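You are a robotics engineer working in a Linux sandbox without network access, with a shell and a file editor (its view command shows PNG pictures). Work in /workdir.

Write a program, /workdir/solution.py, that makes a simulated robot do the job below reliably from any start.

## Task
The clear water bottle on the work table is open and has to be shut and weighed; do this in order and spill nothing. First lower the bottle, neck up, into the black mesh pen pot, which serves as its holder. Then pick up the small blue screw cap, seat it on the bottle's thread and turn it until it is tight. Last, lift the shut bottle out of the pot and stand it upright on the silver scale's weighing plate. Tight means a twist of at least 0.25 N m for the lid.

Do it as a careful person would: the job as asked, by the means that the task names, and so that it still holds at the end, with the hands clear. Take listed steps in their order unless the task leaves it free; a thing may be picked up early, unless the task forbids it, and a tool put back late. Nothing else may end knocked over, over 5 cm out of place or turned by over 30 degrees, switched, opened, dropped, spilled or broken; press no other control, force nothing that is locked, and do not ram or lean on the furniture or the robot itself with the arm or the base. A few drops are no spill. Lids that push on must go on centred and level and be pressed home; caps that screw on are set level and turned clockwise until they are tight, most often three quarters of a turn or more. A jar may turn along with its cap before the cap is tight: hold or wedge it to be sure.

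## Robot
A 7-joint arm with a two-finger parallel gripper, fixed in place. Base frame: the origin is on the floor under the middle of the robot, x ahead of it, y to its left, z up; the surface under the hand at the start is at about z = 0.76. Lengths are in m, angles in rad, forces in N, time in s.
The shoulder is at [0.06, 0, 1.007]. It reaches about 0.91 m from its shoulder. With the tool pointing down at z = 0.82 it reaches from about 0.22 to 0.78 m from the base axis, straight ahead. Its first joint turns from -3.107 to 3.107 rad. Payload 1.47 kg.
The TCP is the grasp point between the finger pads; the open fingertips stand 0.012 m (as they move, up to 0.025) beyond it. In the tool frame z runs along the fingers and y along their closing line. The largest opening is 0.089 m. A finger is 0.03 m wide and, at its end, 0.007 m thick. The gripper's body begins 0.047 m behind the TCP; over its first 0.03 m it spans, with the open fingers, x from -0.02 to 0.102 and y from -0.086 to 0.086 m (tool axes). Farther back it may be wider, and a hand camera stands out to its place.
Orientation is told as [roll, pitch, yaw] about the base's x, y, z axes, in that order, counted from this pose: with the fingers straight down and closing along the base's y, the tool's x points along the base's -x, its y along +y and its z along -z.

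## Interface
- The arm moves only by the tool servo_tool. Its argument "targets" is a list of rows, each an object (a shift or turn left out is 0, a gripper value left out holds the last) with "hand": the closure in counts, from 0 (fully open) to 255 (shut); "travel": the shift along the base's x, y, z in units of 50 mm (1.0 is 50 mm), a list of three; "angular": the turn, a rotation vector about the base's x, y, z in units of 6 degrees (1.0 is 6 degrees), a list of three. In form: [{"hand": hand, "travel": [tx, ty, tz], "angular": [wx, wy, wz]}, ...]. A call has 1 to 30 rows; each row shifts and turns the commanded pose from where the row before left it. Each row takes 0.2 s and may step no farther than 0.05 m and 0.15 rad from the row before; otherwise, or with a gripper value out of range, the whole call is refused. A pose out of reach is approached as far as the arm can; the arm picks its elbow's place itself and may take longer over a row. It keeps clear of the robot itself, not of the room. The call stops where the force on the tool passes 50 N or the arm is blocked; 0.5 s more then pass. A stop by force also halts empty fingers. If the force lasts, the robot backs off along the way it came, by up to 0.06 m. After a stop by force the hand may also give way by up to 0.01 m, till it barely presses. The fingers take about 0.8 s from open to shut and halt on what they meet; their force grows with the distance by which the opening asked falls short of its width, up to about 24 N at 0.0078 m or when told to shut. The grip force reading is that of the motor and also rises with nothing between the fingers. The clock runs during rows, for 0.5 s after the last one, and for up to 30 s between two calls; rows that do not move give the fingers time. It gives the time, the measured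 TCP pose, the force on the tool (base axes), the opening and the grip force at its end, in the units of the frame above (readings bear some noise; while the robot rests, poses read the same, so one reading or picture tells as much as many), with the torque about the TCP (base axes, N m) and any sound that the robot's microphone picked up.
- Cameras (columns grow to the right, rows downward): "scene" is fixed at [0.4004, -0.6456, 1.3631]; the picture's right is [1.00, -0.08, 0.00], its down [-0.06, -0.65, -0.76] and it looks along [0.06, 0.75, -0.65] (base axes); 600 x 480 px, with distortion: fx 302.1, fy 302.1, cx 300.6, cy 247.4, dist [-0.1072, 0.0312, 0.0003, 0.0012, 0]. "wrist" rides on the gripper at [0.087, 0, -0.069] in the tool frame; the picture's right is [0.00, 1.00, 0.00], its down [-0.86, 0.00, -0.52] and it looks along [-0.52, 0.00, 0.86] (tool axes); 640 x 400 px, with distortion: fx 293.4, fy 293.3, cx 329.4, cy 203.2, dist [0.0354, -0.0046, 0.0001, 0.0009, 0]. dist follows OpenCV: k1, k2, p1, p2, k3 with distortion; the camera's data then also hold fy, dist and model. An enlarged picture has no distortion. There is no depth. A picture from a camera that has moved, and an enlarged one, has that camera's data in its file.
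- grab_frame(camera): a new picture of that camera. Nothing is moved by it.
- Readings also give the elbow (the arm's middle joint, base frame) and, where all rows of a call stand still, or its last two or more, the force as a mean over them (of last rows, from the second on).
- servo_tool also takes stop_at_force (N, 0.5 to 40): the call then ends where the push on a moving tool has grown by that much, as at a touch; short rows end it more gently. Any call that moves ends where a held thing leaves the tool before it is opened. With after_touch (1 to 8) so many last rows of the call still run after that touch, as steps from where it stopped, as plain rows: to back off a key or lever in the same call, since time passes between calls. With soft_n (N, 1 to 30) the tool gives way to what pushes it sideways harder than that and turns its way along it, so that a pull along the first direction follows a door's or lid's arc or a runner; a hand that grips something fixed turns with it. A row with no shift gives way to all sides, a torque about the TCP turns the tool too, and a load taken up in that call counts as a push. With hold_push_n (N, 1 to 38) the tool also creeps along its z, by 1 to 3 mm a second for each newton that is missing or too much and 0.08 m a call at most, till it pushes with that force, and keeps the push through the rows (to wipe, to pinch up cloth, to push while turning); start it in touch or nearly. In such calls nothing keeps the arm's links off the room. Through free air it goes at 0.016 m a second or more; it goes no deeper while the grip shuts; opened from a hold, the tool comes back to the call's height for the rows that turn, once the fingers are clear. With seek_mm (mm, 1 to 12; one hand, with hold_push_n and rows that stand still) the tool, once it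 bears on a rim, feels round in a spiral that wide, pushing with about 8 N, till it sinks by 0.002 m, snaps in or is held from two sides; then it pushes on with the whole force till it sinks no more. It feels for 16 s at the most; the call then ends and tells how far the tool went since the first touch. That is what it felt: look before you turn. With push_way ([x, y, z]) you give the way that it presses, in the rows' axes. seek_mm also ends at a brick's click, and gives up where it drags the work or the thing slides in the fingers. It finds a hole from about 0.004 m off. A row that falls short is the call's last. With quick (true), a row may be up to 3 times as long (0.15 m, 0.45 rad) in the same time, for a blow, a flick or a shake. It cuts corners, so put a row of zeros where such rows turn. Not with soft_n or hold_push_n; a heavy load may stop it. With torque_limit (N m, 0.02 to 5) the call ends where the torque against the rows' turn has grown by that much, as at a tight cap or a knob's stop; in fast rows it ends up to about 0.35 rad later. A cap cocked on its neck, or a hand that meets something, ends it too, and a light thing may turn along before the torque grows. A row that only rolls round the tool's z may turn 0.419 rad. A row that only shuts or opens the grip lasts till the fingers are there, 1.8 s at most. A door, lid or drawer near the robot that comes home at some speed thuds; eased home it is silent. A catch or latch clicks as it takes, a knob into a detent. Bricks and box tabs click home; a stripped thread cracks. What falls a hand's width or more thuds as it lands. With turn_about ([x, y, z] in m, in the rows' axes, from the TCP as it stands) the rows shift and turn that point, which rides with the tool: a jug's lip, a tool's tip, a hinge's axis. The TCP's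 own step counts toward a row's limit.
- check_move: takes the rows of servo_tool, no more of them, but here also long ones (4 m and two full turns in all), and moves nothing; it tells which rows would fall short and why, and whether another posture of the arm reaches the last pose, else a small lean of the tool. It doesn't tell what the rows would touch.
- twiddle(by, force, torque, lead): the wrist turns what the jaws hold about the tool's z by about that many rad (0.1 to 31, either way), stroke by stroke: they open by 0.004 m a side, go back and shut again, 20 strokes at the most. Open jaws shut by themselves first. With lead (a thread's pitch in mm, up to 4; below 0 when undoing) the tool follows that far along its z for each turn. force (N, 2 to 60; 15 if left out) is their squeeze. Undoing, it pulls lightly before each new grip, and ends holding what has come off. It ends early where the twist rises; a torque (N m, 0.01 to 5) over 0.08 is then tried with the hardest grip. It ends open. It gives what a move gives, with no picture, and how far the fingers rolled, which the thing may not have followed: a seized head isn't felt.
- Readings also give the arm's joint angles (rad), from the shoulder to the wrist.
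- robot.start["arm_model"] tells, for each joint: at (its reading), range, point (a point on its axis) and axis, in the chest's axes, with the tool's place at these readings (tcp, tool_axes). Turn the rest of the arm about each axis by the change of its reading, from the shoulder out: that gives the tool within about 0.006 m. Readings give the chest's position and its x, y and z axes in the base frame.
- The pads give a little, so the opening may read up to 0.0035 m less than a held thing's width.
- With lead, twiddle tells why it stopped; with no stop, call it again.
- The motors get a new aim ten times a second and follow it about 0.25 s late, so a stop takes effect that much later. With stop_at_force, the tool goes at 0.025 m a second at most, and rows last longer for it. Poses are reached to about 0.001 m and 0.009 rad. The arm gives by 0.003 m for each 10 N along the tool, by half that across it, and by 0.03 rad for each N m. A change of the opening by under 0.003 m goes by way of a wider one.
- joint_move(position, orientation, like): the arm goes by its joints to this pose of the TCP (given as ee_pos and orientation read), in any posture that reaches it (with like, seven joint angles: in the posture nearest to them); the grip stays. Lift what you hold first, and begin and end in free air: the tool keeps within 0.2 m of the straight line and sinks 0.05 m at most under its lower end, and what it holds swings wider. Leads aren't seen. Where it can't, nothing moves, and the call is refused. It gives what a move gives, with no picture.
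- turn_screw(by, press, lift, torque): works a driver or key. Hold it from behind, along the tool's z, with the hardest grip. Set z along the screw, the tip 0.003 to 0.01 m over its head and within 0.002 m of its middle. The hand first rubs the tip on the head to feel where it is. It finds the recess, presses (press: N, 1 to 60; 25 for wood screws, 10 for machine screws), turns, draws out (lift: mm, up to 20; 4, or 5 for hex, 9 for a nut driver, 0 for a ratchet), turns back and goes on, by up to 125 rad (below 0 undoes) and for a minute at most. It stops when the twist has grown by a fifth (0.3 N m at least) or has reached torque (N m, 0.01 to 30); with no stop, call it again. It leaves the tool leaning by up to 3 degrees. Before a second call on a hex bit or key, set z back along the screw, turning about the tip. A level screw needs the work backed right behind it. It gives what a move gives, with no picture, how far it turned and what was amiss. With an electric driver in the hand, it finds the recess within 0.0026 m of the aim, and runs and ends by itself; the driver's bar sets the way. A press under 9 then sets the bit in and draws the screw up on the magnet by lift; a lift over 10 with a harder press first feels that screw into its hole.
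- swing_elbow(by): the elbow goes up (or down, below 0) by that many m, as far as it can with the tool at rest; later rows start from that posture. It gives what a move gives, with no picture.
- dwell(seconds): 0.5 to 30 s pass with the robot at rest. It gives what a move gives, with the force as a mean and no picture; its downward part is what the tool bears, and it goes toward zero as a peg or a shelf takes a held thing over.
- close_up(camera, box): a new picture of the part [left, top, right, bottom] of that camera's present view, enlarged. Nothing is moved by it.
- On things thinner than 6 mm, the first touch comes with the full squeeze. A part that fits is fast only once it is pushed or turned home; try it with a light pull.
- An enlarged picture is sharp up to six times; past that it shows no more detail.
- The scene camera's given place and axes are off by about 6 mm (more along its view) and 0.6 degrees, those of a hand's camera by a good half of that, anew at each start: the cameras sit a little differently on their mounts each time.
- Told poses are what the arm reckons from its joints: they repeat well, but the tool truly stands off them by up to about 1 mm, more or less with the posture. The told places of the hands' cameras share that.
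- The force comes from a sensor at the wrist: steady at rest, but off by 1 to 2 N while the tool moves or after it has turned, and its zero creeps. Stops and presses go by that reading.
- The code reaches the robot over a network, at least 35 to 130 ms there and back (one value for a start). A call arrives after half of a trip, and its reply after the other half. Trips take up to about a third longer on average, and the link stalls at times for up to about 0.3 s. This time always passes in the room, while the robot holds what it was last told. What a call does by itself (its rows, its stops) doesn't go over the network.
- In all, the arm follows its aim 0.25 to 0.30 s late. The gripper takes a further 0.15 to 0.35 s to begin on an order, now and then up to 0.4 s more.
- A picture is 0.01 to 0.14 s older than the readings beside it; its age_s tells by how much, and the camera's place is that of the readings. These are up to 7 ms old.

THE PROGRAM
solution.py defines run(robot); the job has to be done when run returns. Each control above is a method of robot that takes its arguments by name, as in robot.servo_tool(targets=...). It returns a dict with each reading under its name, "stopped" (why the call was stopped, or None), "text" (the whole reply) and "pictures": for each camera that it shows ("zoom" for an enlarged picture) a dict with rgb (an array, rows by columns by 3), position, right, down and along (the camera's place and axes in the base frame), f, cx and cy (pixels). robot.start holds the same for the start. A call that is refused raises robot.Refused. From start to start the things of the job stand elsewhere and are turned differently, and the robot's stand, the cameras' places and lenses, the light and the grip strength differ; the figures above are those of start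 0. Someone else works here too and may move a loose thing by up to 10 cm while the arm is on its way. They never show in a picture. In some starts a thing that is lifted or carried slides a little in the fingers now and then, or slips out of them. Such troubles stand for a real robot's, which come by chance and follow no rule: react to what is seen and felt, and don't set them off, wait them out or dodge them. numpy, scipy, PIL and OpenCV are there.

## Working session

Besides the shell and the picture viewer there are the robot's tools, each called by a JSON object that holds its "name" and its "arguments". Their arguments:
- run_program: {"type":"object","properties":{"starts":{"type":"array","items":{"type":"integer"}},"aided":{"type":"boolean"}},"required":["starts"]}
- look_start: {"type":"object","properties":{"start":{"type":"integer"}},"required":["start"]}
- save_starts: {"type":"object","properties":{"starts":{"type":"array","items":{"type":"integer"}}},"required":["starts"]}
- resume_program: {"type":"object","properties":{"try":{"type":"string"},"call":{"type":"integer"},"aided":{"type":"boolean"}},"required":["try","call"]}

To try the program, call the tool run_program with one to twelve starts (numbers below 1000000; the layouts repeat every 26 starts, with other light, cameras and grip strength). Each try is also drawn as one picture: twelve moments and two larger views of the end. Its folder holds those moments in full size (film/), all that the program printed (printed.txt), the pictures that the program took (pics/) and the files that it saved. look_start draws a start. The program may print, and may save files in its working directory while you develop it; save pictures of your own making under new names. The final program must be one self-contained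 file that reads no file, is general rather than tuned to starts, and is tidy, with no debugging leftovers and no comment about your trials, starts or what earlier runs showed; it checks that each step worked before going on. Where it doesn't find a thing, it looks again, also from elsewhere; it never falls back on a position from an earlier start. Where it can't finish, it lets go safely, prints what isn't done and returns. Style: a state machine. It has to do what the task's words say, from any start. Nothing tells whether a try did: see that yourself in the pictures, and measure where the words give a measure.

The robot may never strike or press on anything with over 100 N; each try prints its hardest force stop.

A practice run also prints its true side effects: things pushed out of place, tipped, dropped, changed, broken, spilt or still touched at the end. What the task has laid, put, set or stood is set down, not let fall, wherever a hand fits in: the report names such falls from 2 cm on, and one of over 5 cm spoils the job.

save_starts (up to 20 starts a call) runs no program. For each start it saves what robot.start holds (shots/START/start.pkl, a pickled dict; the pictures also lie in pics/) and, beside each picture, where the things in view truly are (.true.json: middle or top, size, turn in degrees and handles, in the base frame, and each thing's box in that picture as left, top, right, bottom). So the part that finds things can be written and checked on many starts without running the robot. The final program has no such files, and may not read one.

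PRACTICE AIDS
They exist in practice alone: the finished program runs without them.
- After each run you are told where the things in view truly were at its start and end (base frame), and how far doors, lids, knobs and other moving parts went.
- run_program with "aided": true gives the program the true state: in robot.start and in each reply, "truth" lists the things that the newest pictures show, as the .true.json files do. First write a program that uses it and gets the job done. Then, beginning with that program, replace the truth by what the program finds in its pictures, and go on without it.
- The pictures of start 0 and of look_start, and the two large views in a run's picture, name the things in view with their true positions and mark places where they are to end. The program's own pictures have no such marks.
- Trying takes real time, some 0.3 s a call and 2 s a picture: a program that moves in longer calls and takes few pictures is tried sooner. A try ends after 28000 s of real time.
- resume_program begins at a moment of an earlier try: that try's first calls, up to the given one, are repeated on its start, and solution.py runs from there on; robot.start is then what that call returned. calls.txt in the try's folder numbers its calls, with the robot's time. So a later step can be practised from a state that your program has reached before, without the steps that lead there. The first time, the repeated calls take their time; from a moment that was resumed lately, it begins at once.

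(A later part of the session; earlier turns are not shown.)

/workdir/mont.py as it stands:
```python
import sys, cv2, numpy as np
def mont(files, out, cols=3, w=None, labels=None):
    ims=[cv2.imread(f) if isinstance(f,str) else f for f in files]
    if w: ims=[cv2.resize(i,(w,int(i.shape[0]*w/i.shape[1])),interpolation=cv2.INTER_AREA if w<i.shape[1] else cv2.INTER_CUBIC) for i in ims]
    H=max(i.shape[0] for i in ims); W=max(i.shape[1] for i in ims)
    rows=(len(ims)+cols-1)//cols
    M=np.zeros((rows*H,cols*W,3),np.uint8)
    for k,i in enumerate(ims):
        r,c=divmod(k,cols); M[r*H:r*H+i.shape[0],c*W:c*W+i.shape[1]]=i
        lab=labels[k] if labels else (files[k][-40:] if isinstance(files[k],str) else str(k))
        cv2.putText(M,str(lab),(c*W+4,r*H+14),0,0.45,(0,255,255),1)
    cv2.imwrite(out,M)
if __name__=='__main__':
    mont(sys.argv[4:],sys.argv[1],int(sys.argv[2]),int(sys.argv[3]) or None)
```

View /workdir/v/m1.png

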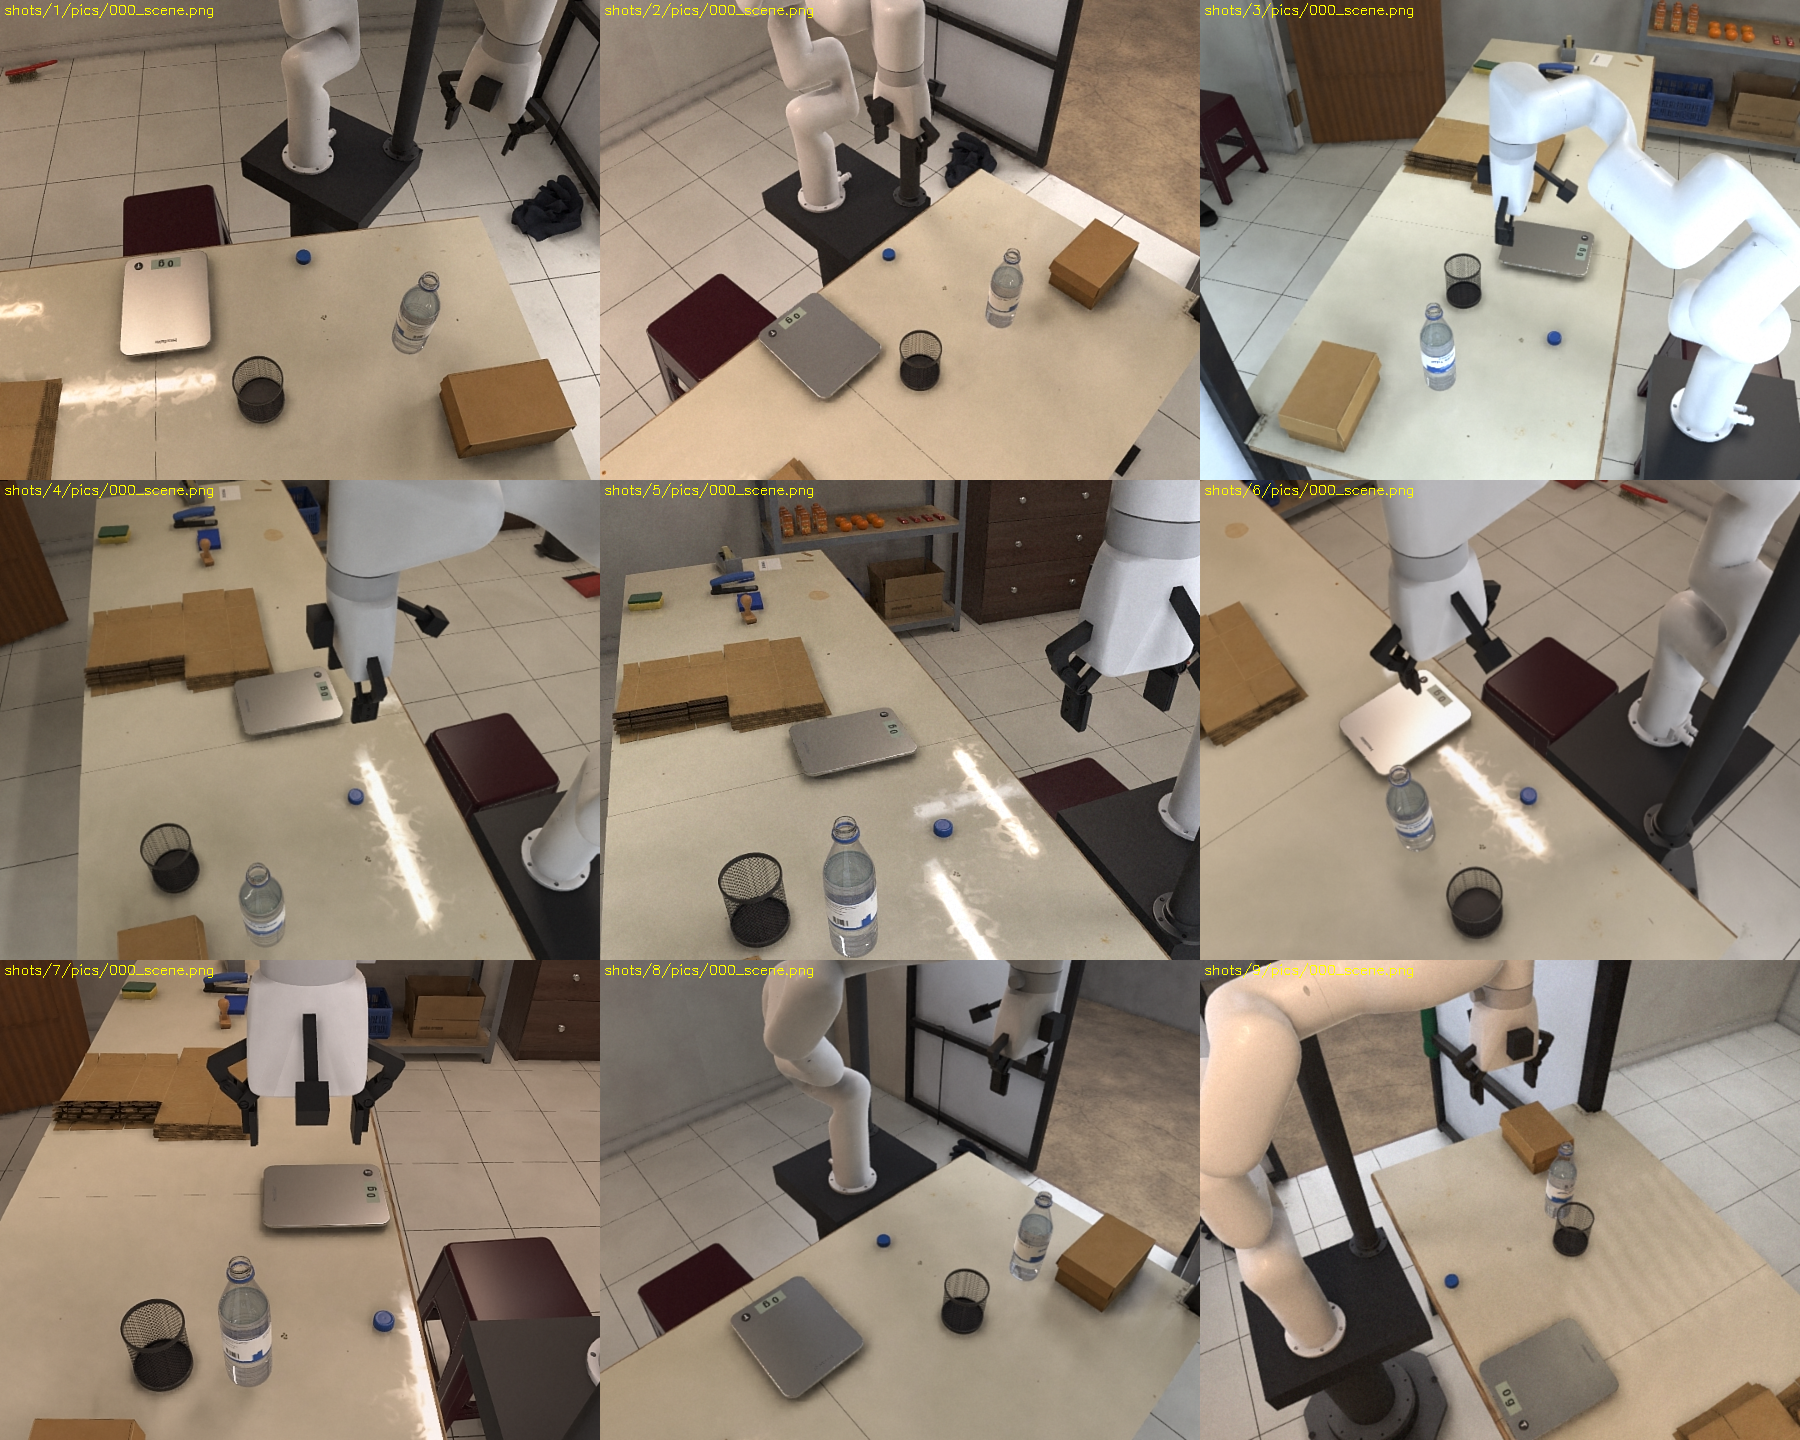

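View /workdir/v/m2.png

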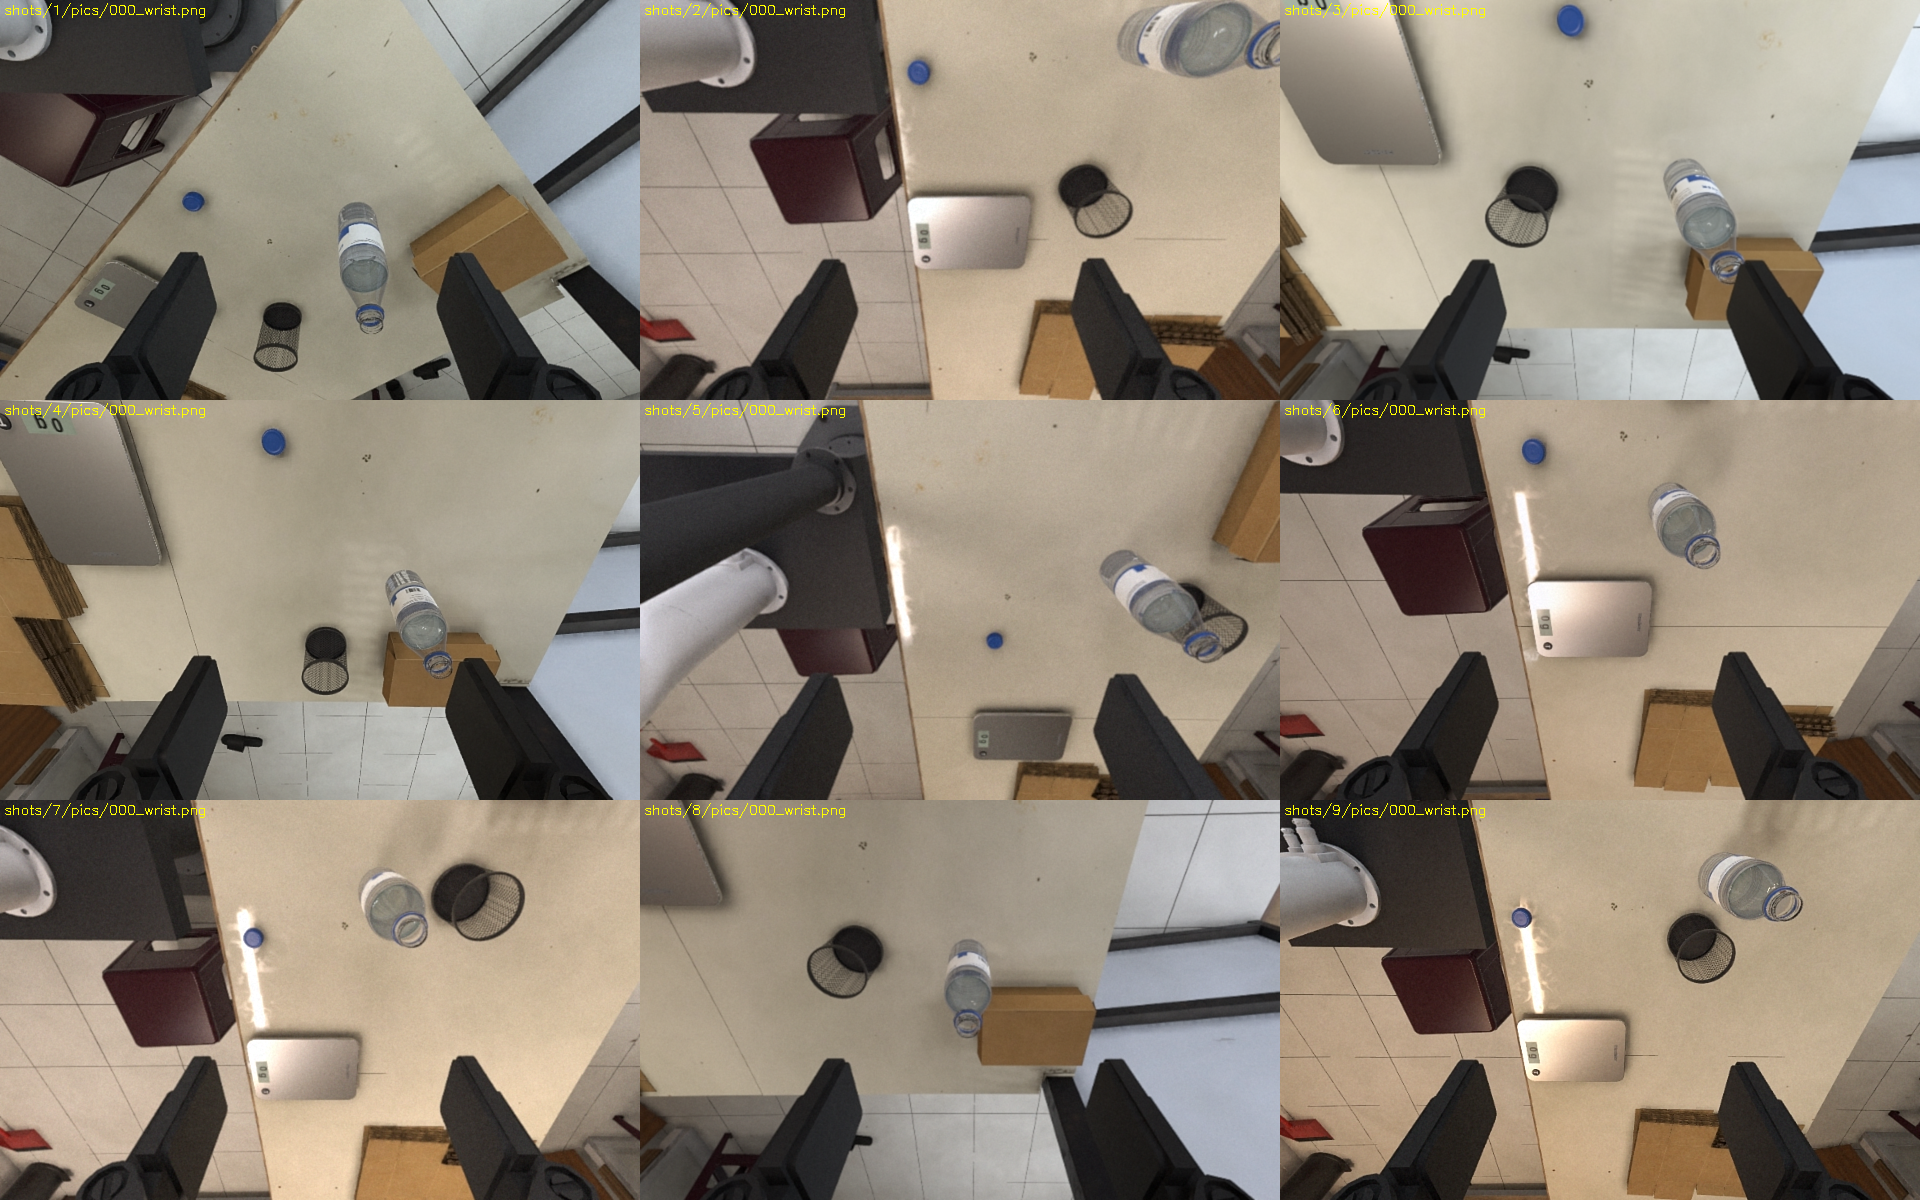

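```bash
cd /workdir; python3 mont.py v/m1.png 4 480 shots/{10,11,12,13,14,15,16,17,18,19,20,21,22,23,24,25}/pics/000_scene.png; python3 - <<'E'
import cv2
from mont import mont
a=cv2.imread('shots/7/pics/000_scene.png')[270:440,100:420]
b=cv2.imread('shots/5/pics/000_scene.png')[320:480,100:400]
mont([a,b],'v/m2.png',1,1300)
E
```

```text
(no output)
```

View /workdir/v/m1.png

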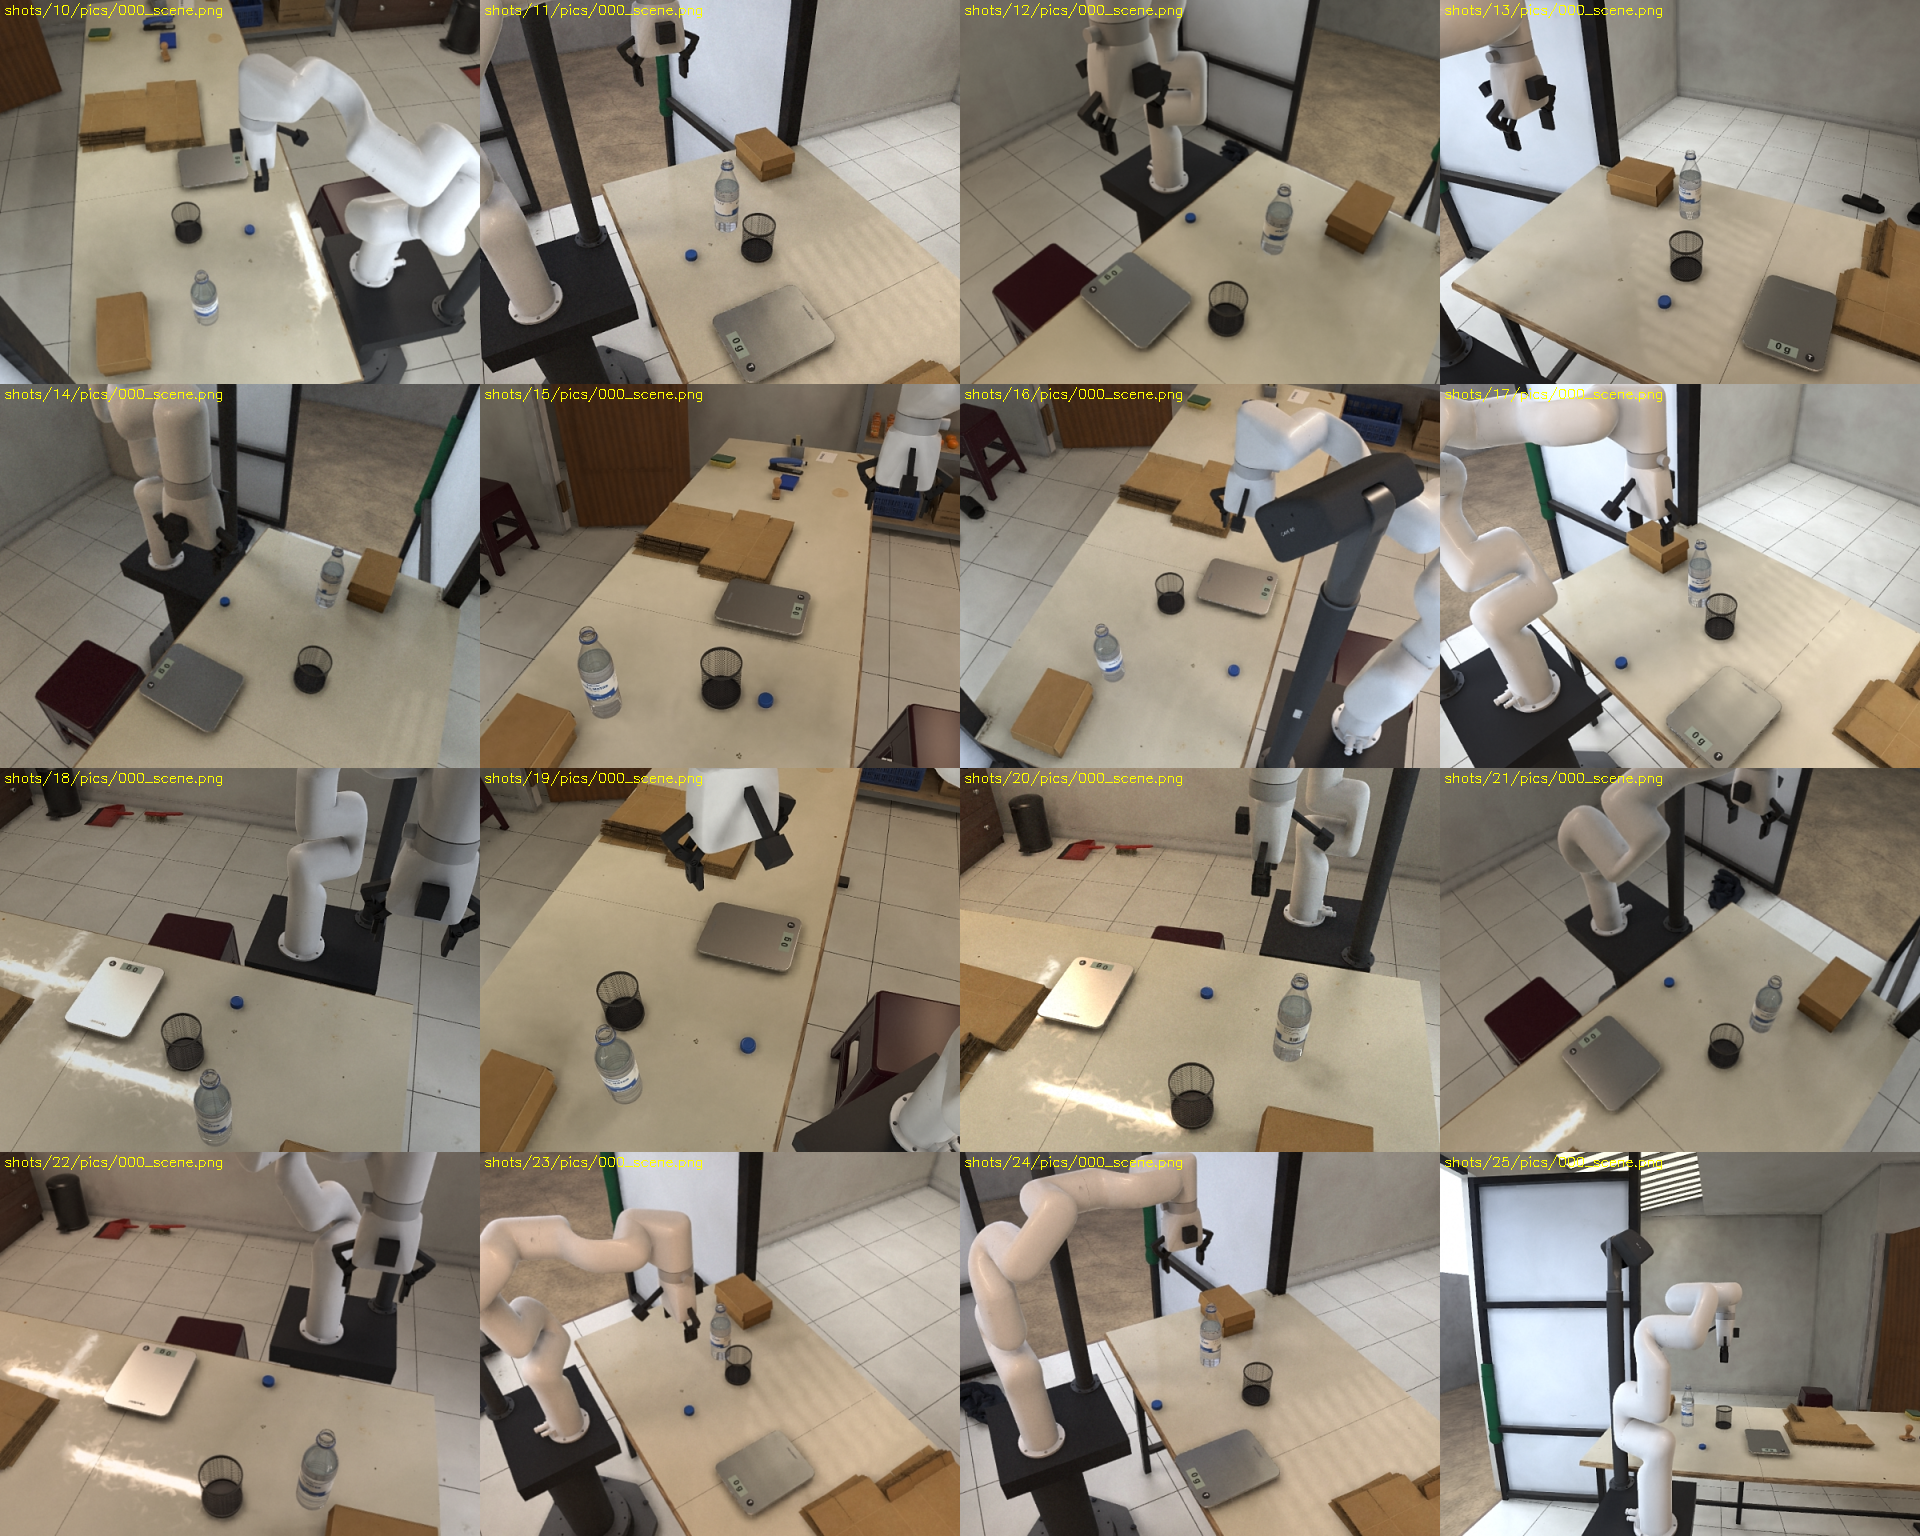

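View /workdir/v/m2.png

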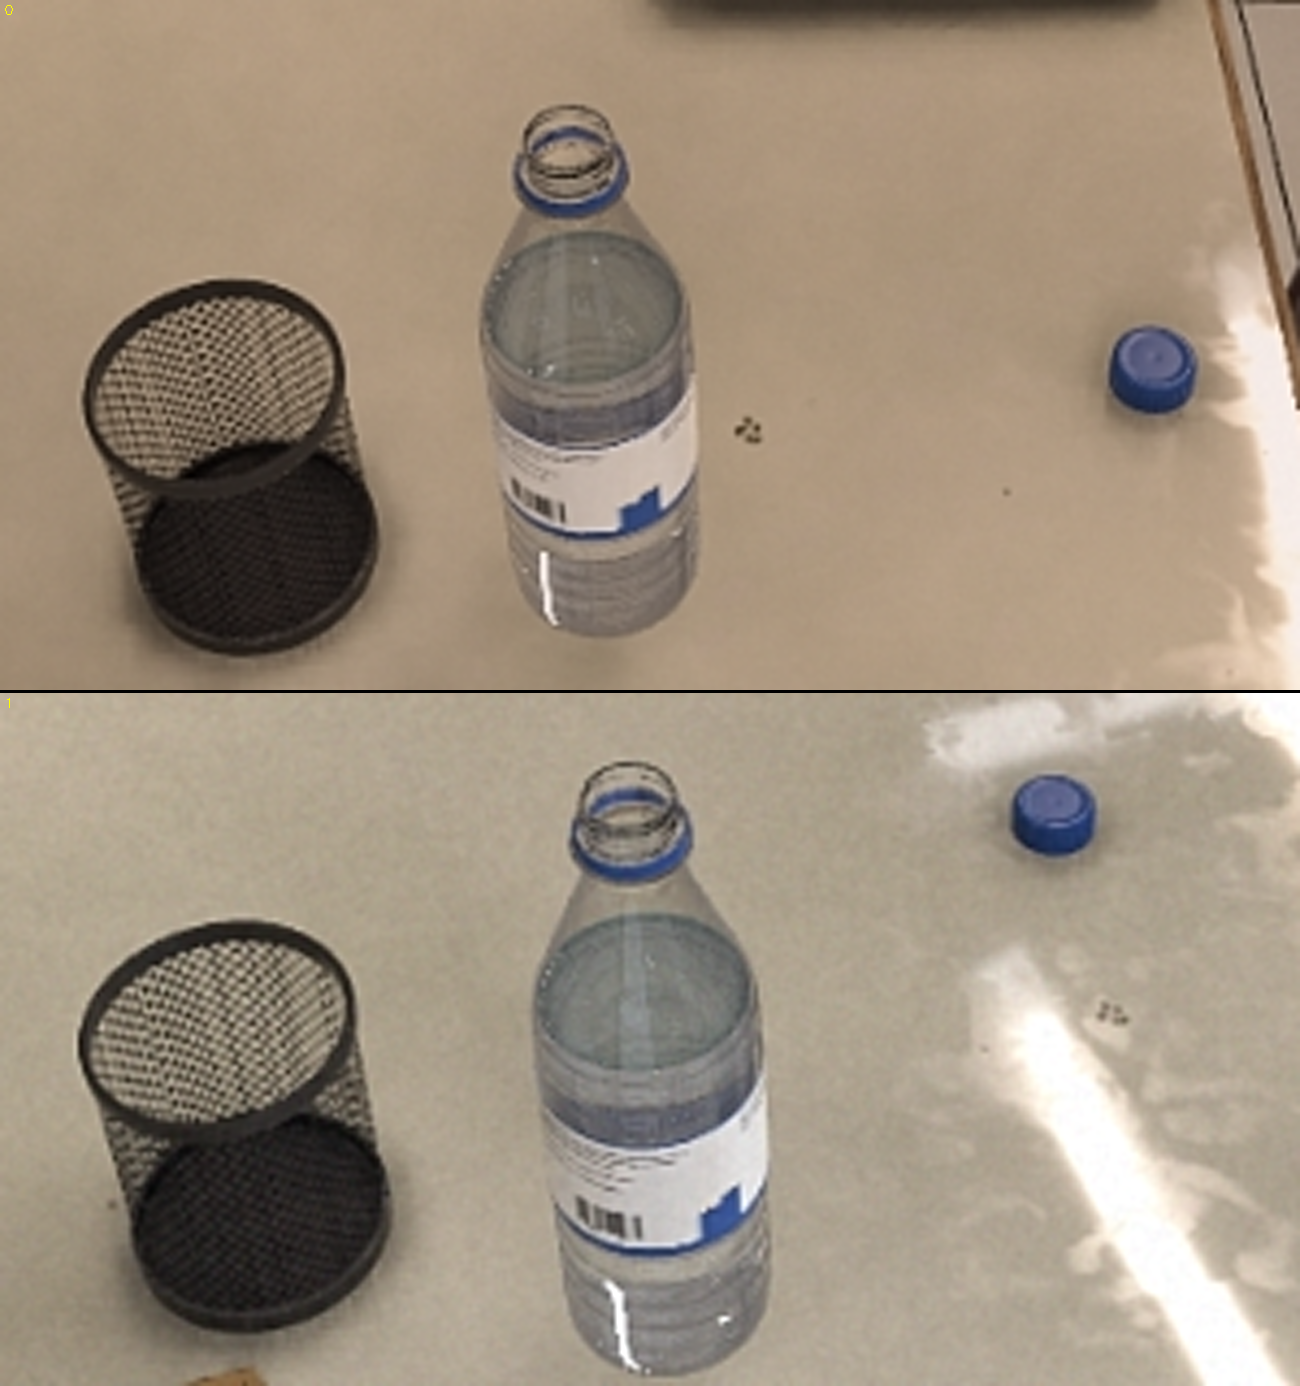

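```bash
cd /workdir; cat > kin.py <<'E'
import numpy as np, pickle
from scipy.spatial.transform import Rotation as Rot
from scipy.optimize import least_squares
def frame(a,t):
    x=np.array([np.cos(t)*np.cos(a),np.cos(t)*np.sin(a),np.sin(t)]); z=np.array([np.sin(t)*np.cos(a),np.sin(t)*np.sin(a),-np.cos(t)])
    return np.column_stack([x,np.cross(z,x),z])
class Arm:
    def __init__(s,st):
        m=st['arm_model']; s.at=np.array(m['at']); s.rng=np.array(m['range']); s.pt=np.array(m['point']); s.ax=np.array(m['axis']); s.ax/=np.linalg.norm(s.ax,axis=1)[:,None]
        s.tcp=np.array(m['tcp']); s.R=np.array(m['tool_axes']).T; s.c=np.array(st['chest position'])
    def fk(s,q,full=False):
        R=np.eye(3); t=np.zeros(3); pts=[]; axs=[]
        for i in range(7):
            pts.append(R@s.pt[i]+t+s.c); axs.append(R@s.ax[i])
            Ri=Rot.from_rotvec(s.ax[i]*(q[i]-s.at[i])).as_matrix()
            t=t+R@(s.pt[i]-Ri@s.pt[i]); R=R@Ri
        if full: return R@s.tcp+t+s.c,R@s.R,np.array(pts),np.array(axs)
        return R@s.tcp+t+s.c,R@s.R
if __name__=='__main__':
    np.set_printoptions(precision=4,suppress=True)
    st=pickle.load(open('shots/0/start.pkl','rb')); A=Arm(st)
    print(A.fk(np.zeros(7),True))
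    for s in range(0,26): print(s,pickle.load(open(f'shots/{s}/start.pkl','rb'))['joint angles'])
    L=np.hypot(.293,.0525)+np.hypot(.3425,.0775)
    for z in (0.775,0.9,0.96,0.975,1.0,1.08,1.12,1.2):
        out=[]
        for t in np.radians([0,10,20,30,45,60,90]):
            up=.247*np.cos(t)-.076*np.sin(t); back=.247*np.sin(t)+.076*np.cos(t)
            out.append(np.sqrt(L*L-(z+up-1.007)**2)+back)
        print(z,np.array(out))
E
python3 kin.py
```

```text
(array([-0.0411,  0.    ,  1.8892]), array([[-1.    ,  0.0001, -0.    ],
       [-0.0001, -1.    ,  0.0001],
       [-0.    ,  0.0001,  1.    ]]), array([[ 0.06  ,  0.    ,  1.0069],
       [ 0.06  ,  0.    ,  1.0069],
       [ 0.06  , -0.    ,  1.2999],
       [ 0.1125,  0.    ,  1.2999],
       [ 0.0349, -0.    ,  1.6423],
       [ 0.0349, -0.    ,  1.6423],
       [-0.0411,  0.    ,  1.7394]]), array([[ 0.    ,  0.    ,  1.    ],
       [-0.    ,  1.    ,  0.    ],
       [-0.0001, -0.    ,  1.    ],
       [-0.0001,  1.    , -0.    ],
       [-0.    ,  0.    ,  1.    ],
       [-0.0002,  1.    , -0.0001],
       [-0.    ,  0.0001,  1.    ]]))
0 [-0.911, -0.077, -0.042, 1.442, -0.003, 1.777, 2.19]
1 [1.319, -0.209, 0.007, 1.864, 0.0, 1.487, -1.815]
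2 [1.342, -0.346, 0.026, 1.88, 0.009, 1.607, -1.773]
3 [-1.726, -0.77, 1.044, 1.813, 0.656, 1.738, 2.433]
4 [-0.784, -0.225, 0.386, 1.724, 0.087, 1.625, 2.74]
5 [1.915, -0.185, 0.026, 1.723, 0.005, 1.604, -1.201]
6 [1.332, -0.093, 0.021, 1.609, 0.003, 1.623, -1.789]
7 [1.508, 0.04, 0.01, 1.461, 0.0, 1.641, -1.623]
8 [1.735, -0.635, -1.005, 1.641, -0.546, 1.836, -2.466]
9 [1.571, -0.031, 0.012, 1.438, 0.0, 1.737, -1.56]
10 [-1.555, -0.791, 0.764, 1.887, 0.538, 1.841, 2.337]
11 [1.784, -0.175, 0.007, 1.569, 0.002, 1.747, -1.351]
12 [-0.86, -0.082, -0.031, 1.443, -0.003, 1.78, 2.248]
13 [1.716, 0.005, 0.009, 1.513, 0.0, 1.621, -1.415]
14 [0.89, -0.01, 0.017, 1.569, 0.0, 1.581, -2.236]
15 [0.501, 0.024, 0.059, 1.599, -0.002, 1.517, -2.581]
16 [1.122, -0.187, 0.021, 1.639, 0.003, 1.689, -2.0]
17 [-1.485, -0.768, 0.733, 2.066, 0.489, 1.684, 2.292]
18 [0.6, -0.106, -0.096, 1.587, -0.009, 1.66, -2.639]
19 [0.654, -0.155, 0.0, 1.501, -0.005, 1.798, -2.494]
20 [1.401, 0.01, 0.003, 1.581, 0.0, 1.552, -1.737]
21 [0.909, 0.873, 2.138, 1.541, -0.798, 2.016, -0.297]
22 [1.185, -0.737, -0.56, 2.138, -0.365, 1.655, -2.423]
23 [-0.607, -0.384, 0.075, 1.943, 0.028, 1.581, 2.608]
24 [1.712, 0.003, 0.009, 1.578, 0.0, 1.56, -1.421]
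25 [1.129, 0.014, 0.03, 1.454, 0.0, 1.672, -1.983]
0.775 [0.7247 0.7666 0.8042 0.8357 0.8676 0.8769 0.8181]
0.9 [0.7095 0.7548 0.7971 0.8345 0.8771 0.8989 0.8695]
0.96 [0.6932 0.7402 0.7849 0.8252 0.873  0.9006 0.8841]
0.975 [0.6882 0.7356 0.7809 0.822  0.8711 0.9002 0.8868]
1.0 [0.6788 0.727  0.7734 0.8158 0.8671 0.8988 0.8905]
1.08 [0.6404 0.6914 0.7416 0.7885 0.8476 0.8874 0.8958]
1.12 [0.6158 0.6685 0.7208 0.7703 0.8336 0.8779 0.8948]
1.2 [0.5528 0.6097 0.6674 0.7231 0.7962 0.8504 0.8852]
```

```bash
cd /workdir; cat > lib.py <<'E'
import numpy as np, pickle, cv2, json
from scipy.spatial.transform import Rotation as Rot
np.set_printoptions(precision=4,suppress=True,linewidth=160)
R0=np.diag([-1.,1,-1])
def frame(a,t):
    x=np.array([np.cos(t)*np.cos(a),np.cos(t)*np.sin(a),np.sin(t)]); z=np.array([np.sin(t)*np.cos(a),np.sin(t)*np.sin(a),-np.cos(t)])
    return np.column_stack([x,np.cross(z,x),z])
def pose(r): return np.array(r['ee_pos']),Rot.from_euler('xyz',r['orientation']).as_matrix()@R0
def rpy(R): return Rot.from_matrix(R@R0).as_euler('xyz').tolist()
class H:
    def __init__(s,robot): s.r=robot; s.last=robot.start; s.n=0; s.truth={}; s.note(robot.start,'start')
    def note(s,r,tag):
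        s.last=r
        for t in (r.get('truth') or []):
            s.truth[t['name']]=t
        print(f"[{tag}] t={r['clock']:.1f} p={np.array(r['ee_pos'])} o={np.array(r['orientation'])} F={np.array(r['contact_force'])} T={np.array(r['torque'])} w={r['opening']} g={r['gripper_force']} q={np.array(r['joint angles'])} stop={r['stopped']}")
        extra=[l for l in r['text'].split('\n') if not l.startswith(('clock','ee_pos','orientation','contact_force','torque','opening','gripper_force','joint angles','elbow','chest'))]
        if extra: print('     ',' | '.join(extra)[:600])
        return r
    def rows(s,d,w,n,hand=None,ease=True):
        u=np.linspace(0,1,n+1)
        if ease: u=0.5*u+0.5*(3*u*u-2*u**3)
        out=[]
        for k in np.diff(u):
            row={'travel':(np.array(d)*k/0.05).tolist(),'angular':(np.degrees(np.array(w)*k)/6).tolist()}
            if hand is not None: row['hand']=hand
            out.append(row)
        return out
    def go(s,p=None,R=None,v=0.15,om=0.5,tag='go',hand=None,**kw):
        p0,Ra=pose(s.last)
        d=np.zeros(3) if p is None else np.array(p)-p0
        w=np.zeros(3) if R is None else Rot.from_matrix(R@Ra.T).as_rotvec()
        n=int(max(1,np.ceil(np.linalg.norm(d)/v/.2),np.ceil(np.linalg.norm(w)/om/.2)))
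        rows=s.rows(d,w,n,hand)
        for i in range(0,n,30):
            r=s.note(s.r.servo_tool(targets=rows[i:i+30],**kw),tag)
            if r['stopped']: break
        return r
    def by(s,d,**kw): return s.go(pose(s.last)[0]+np.array(d),**kw)
    def hand(s,c,n=1): return s.note(s.r.servo_tool(targets=[{'hand':c}]*n),f'hand{c}')
    def dwell(s,t=0.5): return s.note(s.r.dwell(seconds=t),'dwell')
    def jm(s,p,R,like=None):
        kw={} if like is None else {'like':list(like)}
        return s.note(s.r.joint_move(position=list(map(float,p)),orientation=rpy(R),**kw),'jm')
    def show(s,*names):
        for n in names or ('water bottle','pen pot','lid'): print('   truth',s.truth.get(n))
    def zoom(s,cam,P,half):
        pic=s.note(s.r.grab_frame(camera=cam),'grab')['pictures'][cam] if cam not in s.last.get('pictures',{}) else s.last['pictures'][cam]
        u,v=project(pic,np.array(P))
        h,w=pic['rgb'].shape[:2]
        box=[int(max(0,u-half)),int(max(0,v-half)),int(min(w,u+half)),int(min(h,v+half))]
        r=s.r.close_up(camera=cam,box=box); z=r['pictures']['zoom']
        print('zoom',box,{k:(v if k!='rgb' else v.shape) for k,v in z.items()}, list(r.keys()))
        return z
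def project(pic,P):
    d=np.asarray(P)-pic['position']; z=d@pic['along']; x=d@pic['right']/z; y=d@pic['down']/z
    k=pic.get('dist')
    if k is not None:
        r2=x*x+y*y; g=1+k[0]*r2+k[1]*r2*r2+k[4]*r2**3
        x,y=x*g+2*k[2]*x*y+k[3]*(r2+2*x*x),y*g+k[2]*(r2+2*y*y)+2*k[3]*x*y
    return np.stack([pic['f']*x+pic['cx'],pic.get('fy',pic['f'])*y+pic['cy']],-1)
E
cat > e1.py <<'E'
def run(robot):
    h=H(robot); print(robot.start.keys()); print(robot.start.get('truth'))
    B=np.array([0.528,0.033,0]); a=np.arctan2(B[1],B[0]-.06)
    h.jm([0.42,-0.1,1.25],frame(-0.27,np.radians(30)),like=[-0.27,0,0,1.5,0,1.2,0])
    r=h.note(robot.grab_frame(camera='wrist'),'grab'); print(r.keys())
    h.go([0.40,0.033,1.02],frame(a,np.radians(75)))
    print(h.last['pictures'].keys())
    h.go([0.42,0.033,0.93],frame(a,np.radians(90)))
    h.zoom('wrist',[0.528,0.033,0.955],50)
    h.zoom('scene',[0.528,0.033,0.90],45)
    h.go([0.45,0.033,1.06],frame(a,np.radians(30)))
    h.go([0.528,0.033,1.02],frame(a,np.radians(30)))
    h.zoom('wrist',[0.528,0.033,0.955],60)
    h.show()
E
cat lib.py e1.py > solution.py
```

```text
(no output)
```

{"name": "run_program", "arguments": {"starts": [0], "aided": true}}

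```text
start 0: the program crashed; ended at 3 s after 2 calls; force stops 0; side effects: none; picture: runs/003_start0/film.png
truly, at the start (base frame, m): water bottle middle [0.528, 0.033, 0.866], turned -120.0 degrees; pen pot middle [0.628, -0.111, 0.809], turned -57.0 degrees; kitchen scale pan top [0.343, -0.38, 0.778], turned -90.0 degrees; kitchen scale middle [0.325, -0.38, 0.769], turned -90.0 degrees; kitchen scale tare button middle [0.239, -0.435, 0.779], slid to -0.0 (shut 0.0, open 0.002)
truly, at the end (base frame, m): water bottle middle [0.528, 0.033, 0.866], turned -120.0 degrees; pen pot middle [0.628, -0.111, 0.809], turned -57.0 degrees; kitchen scale pan top [0.343, -0.38, 0.778], turned -90.0 degrees
truly, parts that move: kitchen scale tare button slides from 0 (shut) to 2 (open) mm: -0 at the start, -0 to -0 on the way, -0 at the end
[start] t=0.0 p=[ 0.306  -0.3474  1.202 ] o=[0. 0. 0.] F=[0. 0. 0.] T=[0. 0. 0.] w=0.0887 g=0.0 q=[-0.911 -0.077 -0.042  1.442 -0.003  1.777  2.19 ] stop=None
dict_keys(['stopped', 'text', 'clock', 'ee_pos', 'orientation', 'contact_force', 'torque', 'opening', 'gripper_force', 'joint angles', 'elbow', 'chest position', 'chest axes', 'truth', 'pictures', 'arm_model'])
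[{'name': 'water bottle', 'centre': [0.528, 0.033, 0.866], 'size': [0.064, 0.064, 0.213], 'yaw': -120.0, 'tilt': 0, 'foot_top_z': [0.76, 0.973]}, {'name': 'pen pot', 'centre': [0.628, -0.111, 0.809], 'size': [0.08, 0.08, 0.098], 'yaw': -57.0, 'tilt': 0, 'foot_top_z': [0.76, 0.858]}, {'name': 'kitchen scale pan', 'top': [0.343, -0.38, 0.778], 'size': [0.146, 0.14], 'yaw': -90.0}, {'name': 'kitchen scale', 'centre': [0.325, -0.38, 0.769], 'size': [0.17, 0.22, 0.018], 'yaw': -90.0, 'tilt': 0, 'foot_top_z': [0.76, 0.778]}, {'name': 'kitchen scale tare button', 'centre': [0.239, -0.435, 0.779], 'handles': [[0.239, -0.435, 0.781]], 'moves': 'slides', 'axis': [0.0, 0.0, -1.0], 'now': -0.0, 'shut_open': [0.0, 0.002]}]
[jm] t=3.3 p=[ 0.42   -0.0999  1.2498] o=[-0.002  0.52   2.869] F=[ 0.2 -0.2  0.1] T=[0.03 0.02 0.  ] w=0.0887 g=0.0 q=[-0.251 -0.635 -0.012  1.981 -0.012  1.276  0.01 ] stop=None
Traceback (most recent call last):
  File "solution.py", line 66, in run
    r=h.note(robot.grab_frame(camera='wrist'),'grab'); print(r.keys())
  File "solution.py", line 16, in note
    print(f"[{tag}] t={r['clock']:.1f} p={np.array(r['ee_pos'])} o={np.array(r['orientation'])} F={np.array(r['contact_force'])} T={np.array(r['torque'])} w={r['opening']} g={r['gripper_force']} q={np.array(r['joint angles'])} stop={r['stopped']}")
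                       ~^^^^^^^^^
KeyError: 'clock'
```

```bash
cd /workdir; python3 - <<'E'
s=open('lib.py').read()
s=s.replace("""        s.last=r
        for t in (r.get('truth') or []):
            s.truth[t['name']]=t
""","""        for t in (r.get('truth') or []):
            s.truth[t['name']]=t
        if 'clock' not in r: return r
        s.last=r
""")
open('lib.py','w').write(s)
E
cat lib.py e1.py > solution.py
```

```text
(no output)
```

{"name": "run_program", "arguments": {"starts": [0], "aided": true}}

```text
start 0: the program ran to its end; ended at 13 s after 12 calls; force stops 0; side effects: none; picture: runs/004_start0/film.png
truly, at the start (base frame, m): water bottle middle [0.528, 0.033, 0.866], turned -120.0 degrees; pen pot middle [0.628, -0.111, 0.809], turned -57.0 degrees; kitchen scale pan top [0.343, -0.38, 0.778], turned -90.0 degrees; kitchen scale middle [0.325, -0.38, 0.769], turned -90.0 degrees; kitchen scale tare button middle [0.239, -0.435, 0.779], slid to -0.0 (shut 0.0, open 0.002)
truly, at the end (base frame, m): water bottle middle [0.528, 0.033, 0.866], turned -120.0 degrees; pen pot middle [0.628, -0.111, 0.809], turned -57.0 degrees; kitchen scale pan top [0.343, -0.38, 0.778], turned -90.0 degrees; kraft box right lip tab middle [0.588, 0.092, 0.821], turned to 90.0 degrees (shut 90.0, open 0.0); kraft box right lid flap middle [0.634, 0.087, 0.827], turned to 77.0 degrees (shut 90.0, open 0.0); kraft box lid lip middle [0.572, 0.18, 0.824], turned to 79.0 degrees (shut 90.0, open 0.0); kraft box right side wall middle [0.635, 0.094, 0.801], turned to 90.0 degrees (shut 90.0, open 0.0); kraft box lid middle [0.634, 0.18, 0.843], turned to 90.6 degrees (shut 90.0, open 0.0); kraft box front wall middle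 [0.578, 0.18, 0.801], turned to 90.5 degrees (shut 90.0, open 0.0); kraft box left lid flap middle [0.634, 0.272, 0.827], turned to 77.0 degrees (shut 90.0, open 0.0); lid middle [0.255, -0.1, 0.766], turned -90.0 degrees
truly, parts that move: kitchen scale tare button slides from 0 (shut) to 2 (open) mm: -0 at the start, -0 to -0 on the way, -0 at the end; kraft box right lip tab turns from 90 (shut) to 0 (open) degrees: 90 at the start, 90 to 90 on the way, 90 at the end; kraft box lid lip turns from 90 (shut) to 0 (open) degrees: 79 at the start, 79 to 79 on the way, 79 at the end; kraft box right lid flap turns from 90 (shut) to 0 (open) degrees: 77 at the start, 77 to 77 on the way, 77 at the end; kraft box front wall turns from 90 (shut) to 0 (open) degrees: 90.5 at the start, 90.5 to 90.5 on the way, 90.5 at the end; kraft box right side wall turns from 90 (shut) to 0 (open) degrees: 90 at the start, 90 to 90 on the way, 90 at the end; kraft box lid turns from 90 (shut) to 0 (open) degrees: 90.6 at the start, 90.6 to 90.6 on the way, 90.6 at the end; kraft box left lid flap turns from 90 (shut) to 0 (open) degrees: 77 at the start, 77 to 77 on the way, 77 at the end

      joints allow a turn about the tool's z of: [1.571, -6.109]
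dict_keys([])
[go] t=9.2 p=[0.4054 0.0329 0.9925] o=[-0.002  1.384 -3.066] F=[ 0.2 -0.2  0.6] T=[0.02 0.08 0.02] w=0.0887 g=0.0 q=[ 0.15  -1.007 -0.106  3.075 -3.037  0.316  2.957] stop=None
      out of reach, approached as far as the arm can: row 2 (row 2: the arm would meet the robot's body; short by 0.018 m and 0.052 rad) | joints allow a turn about the tool's z of: [0.0, -6.109]
zoom [291, 132, 391, 232] {'position': array([0.3541, 0.0283, 1.0896]), 'right': array([ 0.0774, -0.997 ,  0.0001]), 'down': array([-0.666 , -0.0518, -0.7442]), 'along': array([ 0.7419,  0.0575, -0.668 ]), 'f': 1165.5, 'cx': 274.1, 'cy': 282.2, 'age_s': 0.039, 'rgb': (397, 640, 3)} ['stopped', 'text', '3.97 times; it has an f, cx and cy of its own', 'truth', 'pictures']
zoom [281, 166, 371, 256] {'position': array([ 0.4004, -0.6456,  1.3631]), 'right': array([ 0.9964, -0.0843,  0.    ]), 'down': array([-0.055 , -0.6505, -0.7575]), 'along': array([ 0.0639,  0.7548, -0.6529]), 'f': 1587.0, 'cx': 164.7, 'cy': 433.2, 'age_s': 0.099, 'rgb': (479, 600, 3)} ['stopped', 'text', '5.25 times; it has an f, cx and cy of its own', 'truth', 'pictures']
[go] t=11.9 p=[0.4503 0.0323 1.0604] o=[ 0.002  0.527 -3.079] F=[ 0.2 -0.6  0.2] T=[0.09 0.02 0.03] w=0.0887 g=0.0 q=[-0.859 -0.351  0.682  2.033 -2.723 -0.892  2.747] stop=None
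      joints allow a turn about the tool's z of: [1.047, -6.109]
[go] t=13.1 p=[0.5279 0.0328 1.0194] o=[-0.004  0.52  -3.072] F=[ 0.5 -0.7  0.4] T=[0.09 0.07 0.05] w=0.0887 g=0.0 q=[-1.749 -0.188  1.634  1.854 -2.775 -0.782  2.81 ] stop=None
      joints allow a turn about the tool's z of: [0.873, -6.109]
zoom [267, 206, 387, 326] {'position': array([0.5688, 0.0352, 1.1221]), 'right': array([ 0.0729, -0.9973, -0.0025]), 'down': array([-0.997 , -0.0729,  0.0238]), 'along': array([-0.0239,  0.0008, -0.9997]), 'f': 975.8, 'cx': 328.0, 'cy': -9.5, 'age_s': 0.028, 'rgb': (397, 640, 3)} ['stopped', 'text', '3.33 times; it has an f, cx and cy of its own', 'truth', 'pictures']
   truth {'name': 'water bottle', 'centre': [0.528, 0.033, 0.866], 'size': [0.064, 0.064, 0.213], 'yaw': -120.0, 'tilt': 0, 'foot_top_z': [0.76, 0.973]}
   truth {'name': 'pen pot', 'centre': [0.628, -0.111, 0.809], 'size': [0.08, 0.08, 0.098], 'yaw': -57.0, 'tilt': 0, 'foot_top_z': [0.76, 0.858]}
   truth {'name': 'lid', 'centre': [0.255, -0.1, 0.766], 'size': [0.032, 0.032, 0.013], 'yaw': -90.0, 'tilt': 0, 'foot_top_z': [0.76, 0.773]}
```

```bash
cd /workdir; ls -R runs/004_start0; cat runs/004_start0/calls.txt | cut -c1-200; cut -c1-260 runs/004_start0/printed.txt | sed -n 4,12p; python3 mont.py v/m1.png 3 0 runs/004_start0/pics/*.png
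```

```text
runs/004_start0:
calls.txt
film
film.png
pics
printed.txt
solution.py

runs/004_start0/film:
00_0s.png
01_0s.png
02_7s.png
03_7s.png
04_7s.png
05_7s.png
06_9s.png
07_9s.png
08_9s.png
09_9s.png
10_13s.png
11_13s.png

runs/004_start0/pics:
000_scene.json
000_scene.png
000_wrist.json
000_wrist.png
002_wrist.json
002_wrist.png
006_wrist.json
006_wrist.png
007_zoom.json
007_zoom.png
008_scene.json
008_scene.png
009_zoom.json
009_zoom.png
012_wrist.json
012_wrist.png
013_zoom.json
013_zoom.png
1 3.2 s joint_move
2 3.3 s grab_frame
3 6.9 s servo_tool
4 9.2 s servo_tool
5 9.3 s grab_frame
6 9.3 s close_up
7 9.4 s grab_frame
8 9.5 s close_up
9 11.9 s servo_tool
10 13.1 s servo_tool
11 13.2 s grab_frame
12 13.2 s close_up
[jm] t=3.2 p=[ 0.4201 -0.1001  1.2503] o=[0.004 0.524 2.873] F=[ 0.2 -0.2  0.3] T=[0.05 0.03 0.  ] w=0.0887 g=0.0 q=[-0.251 -0.637 -0.009  1.981 -0.014  1.274  0.009] stop=None
dict_keys(['stopped', 'text', 'taken', 'truth', 'pictures'])
[go] t=6.9 p=[0.3996 0.0338 1.0192] o=[ 0.002  1.311 -3.065] F=[ 0.2 -0.3  0.7] T=[0.02 0.1  0.04] w=0.0887 g=0.0 q=[ 0.45  -1.295 -0.817  3.115 -2.328  0.344  1.607] stop=None
      joints allow a turn about the tool's z of: [1.571, -6.109]
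dict_keys([])
[go] t=9.2 p=[0.4054 0.0329 0.9925] o=[-0.002  1.384 -3.066] F=[ 0.2 -0.2  0.6] T=[0.02 0.08 0.02] w=0.0887 g=0.0 q=[ 0.15  -1.007 -0.106  3.075 -3.037  0.316  2.957] stop=None
      out of reach, approached as far as the arm can: row 2 (row 2: the arm would meet the robot's body; short by 0.018 m and 0.052 rad) | joints allow a turn about the tool's z of: [0.0, -6.109]
zoom [291, 132, 391, 232] {'position': array([0.3541, 0.0283, 1.0896]), 'right': array([ 0.0774, -0.997 ,  0.0001]), 'down': array([-0.666 , -0.0518, -0.7442]), 'along': array([ 0.7419,  0.0575, -0.668 ]), 'f': 1165.5, 'cx': 274.1, 'cy': 282.2, 'age_s': 0.039,
zoom [281, 166, 371, 256] {'position': array([ 0.4004, -0.6456,  1.3631]), 'right': array([ 0.9964, -0.0843,  0.    ]), 'down': array([-0.055 , -0.6505, -0.7575]), 'along': array([ 0.0639,  0.7548, -0.6529]), 'f': 1587.0, 'cx': 164.7, 'cy': 433.2, 'age_s': 0.0
```

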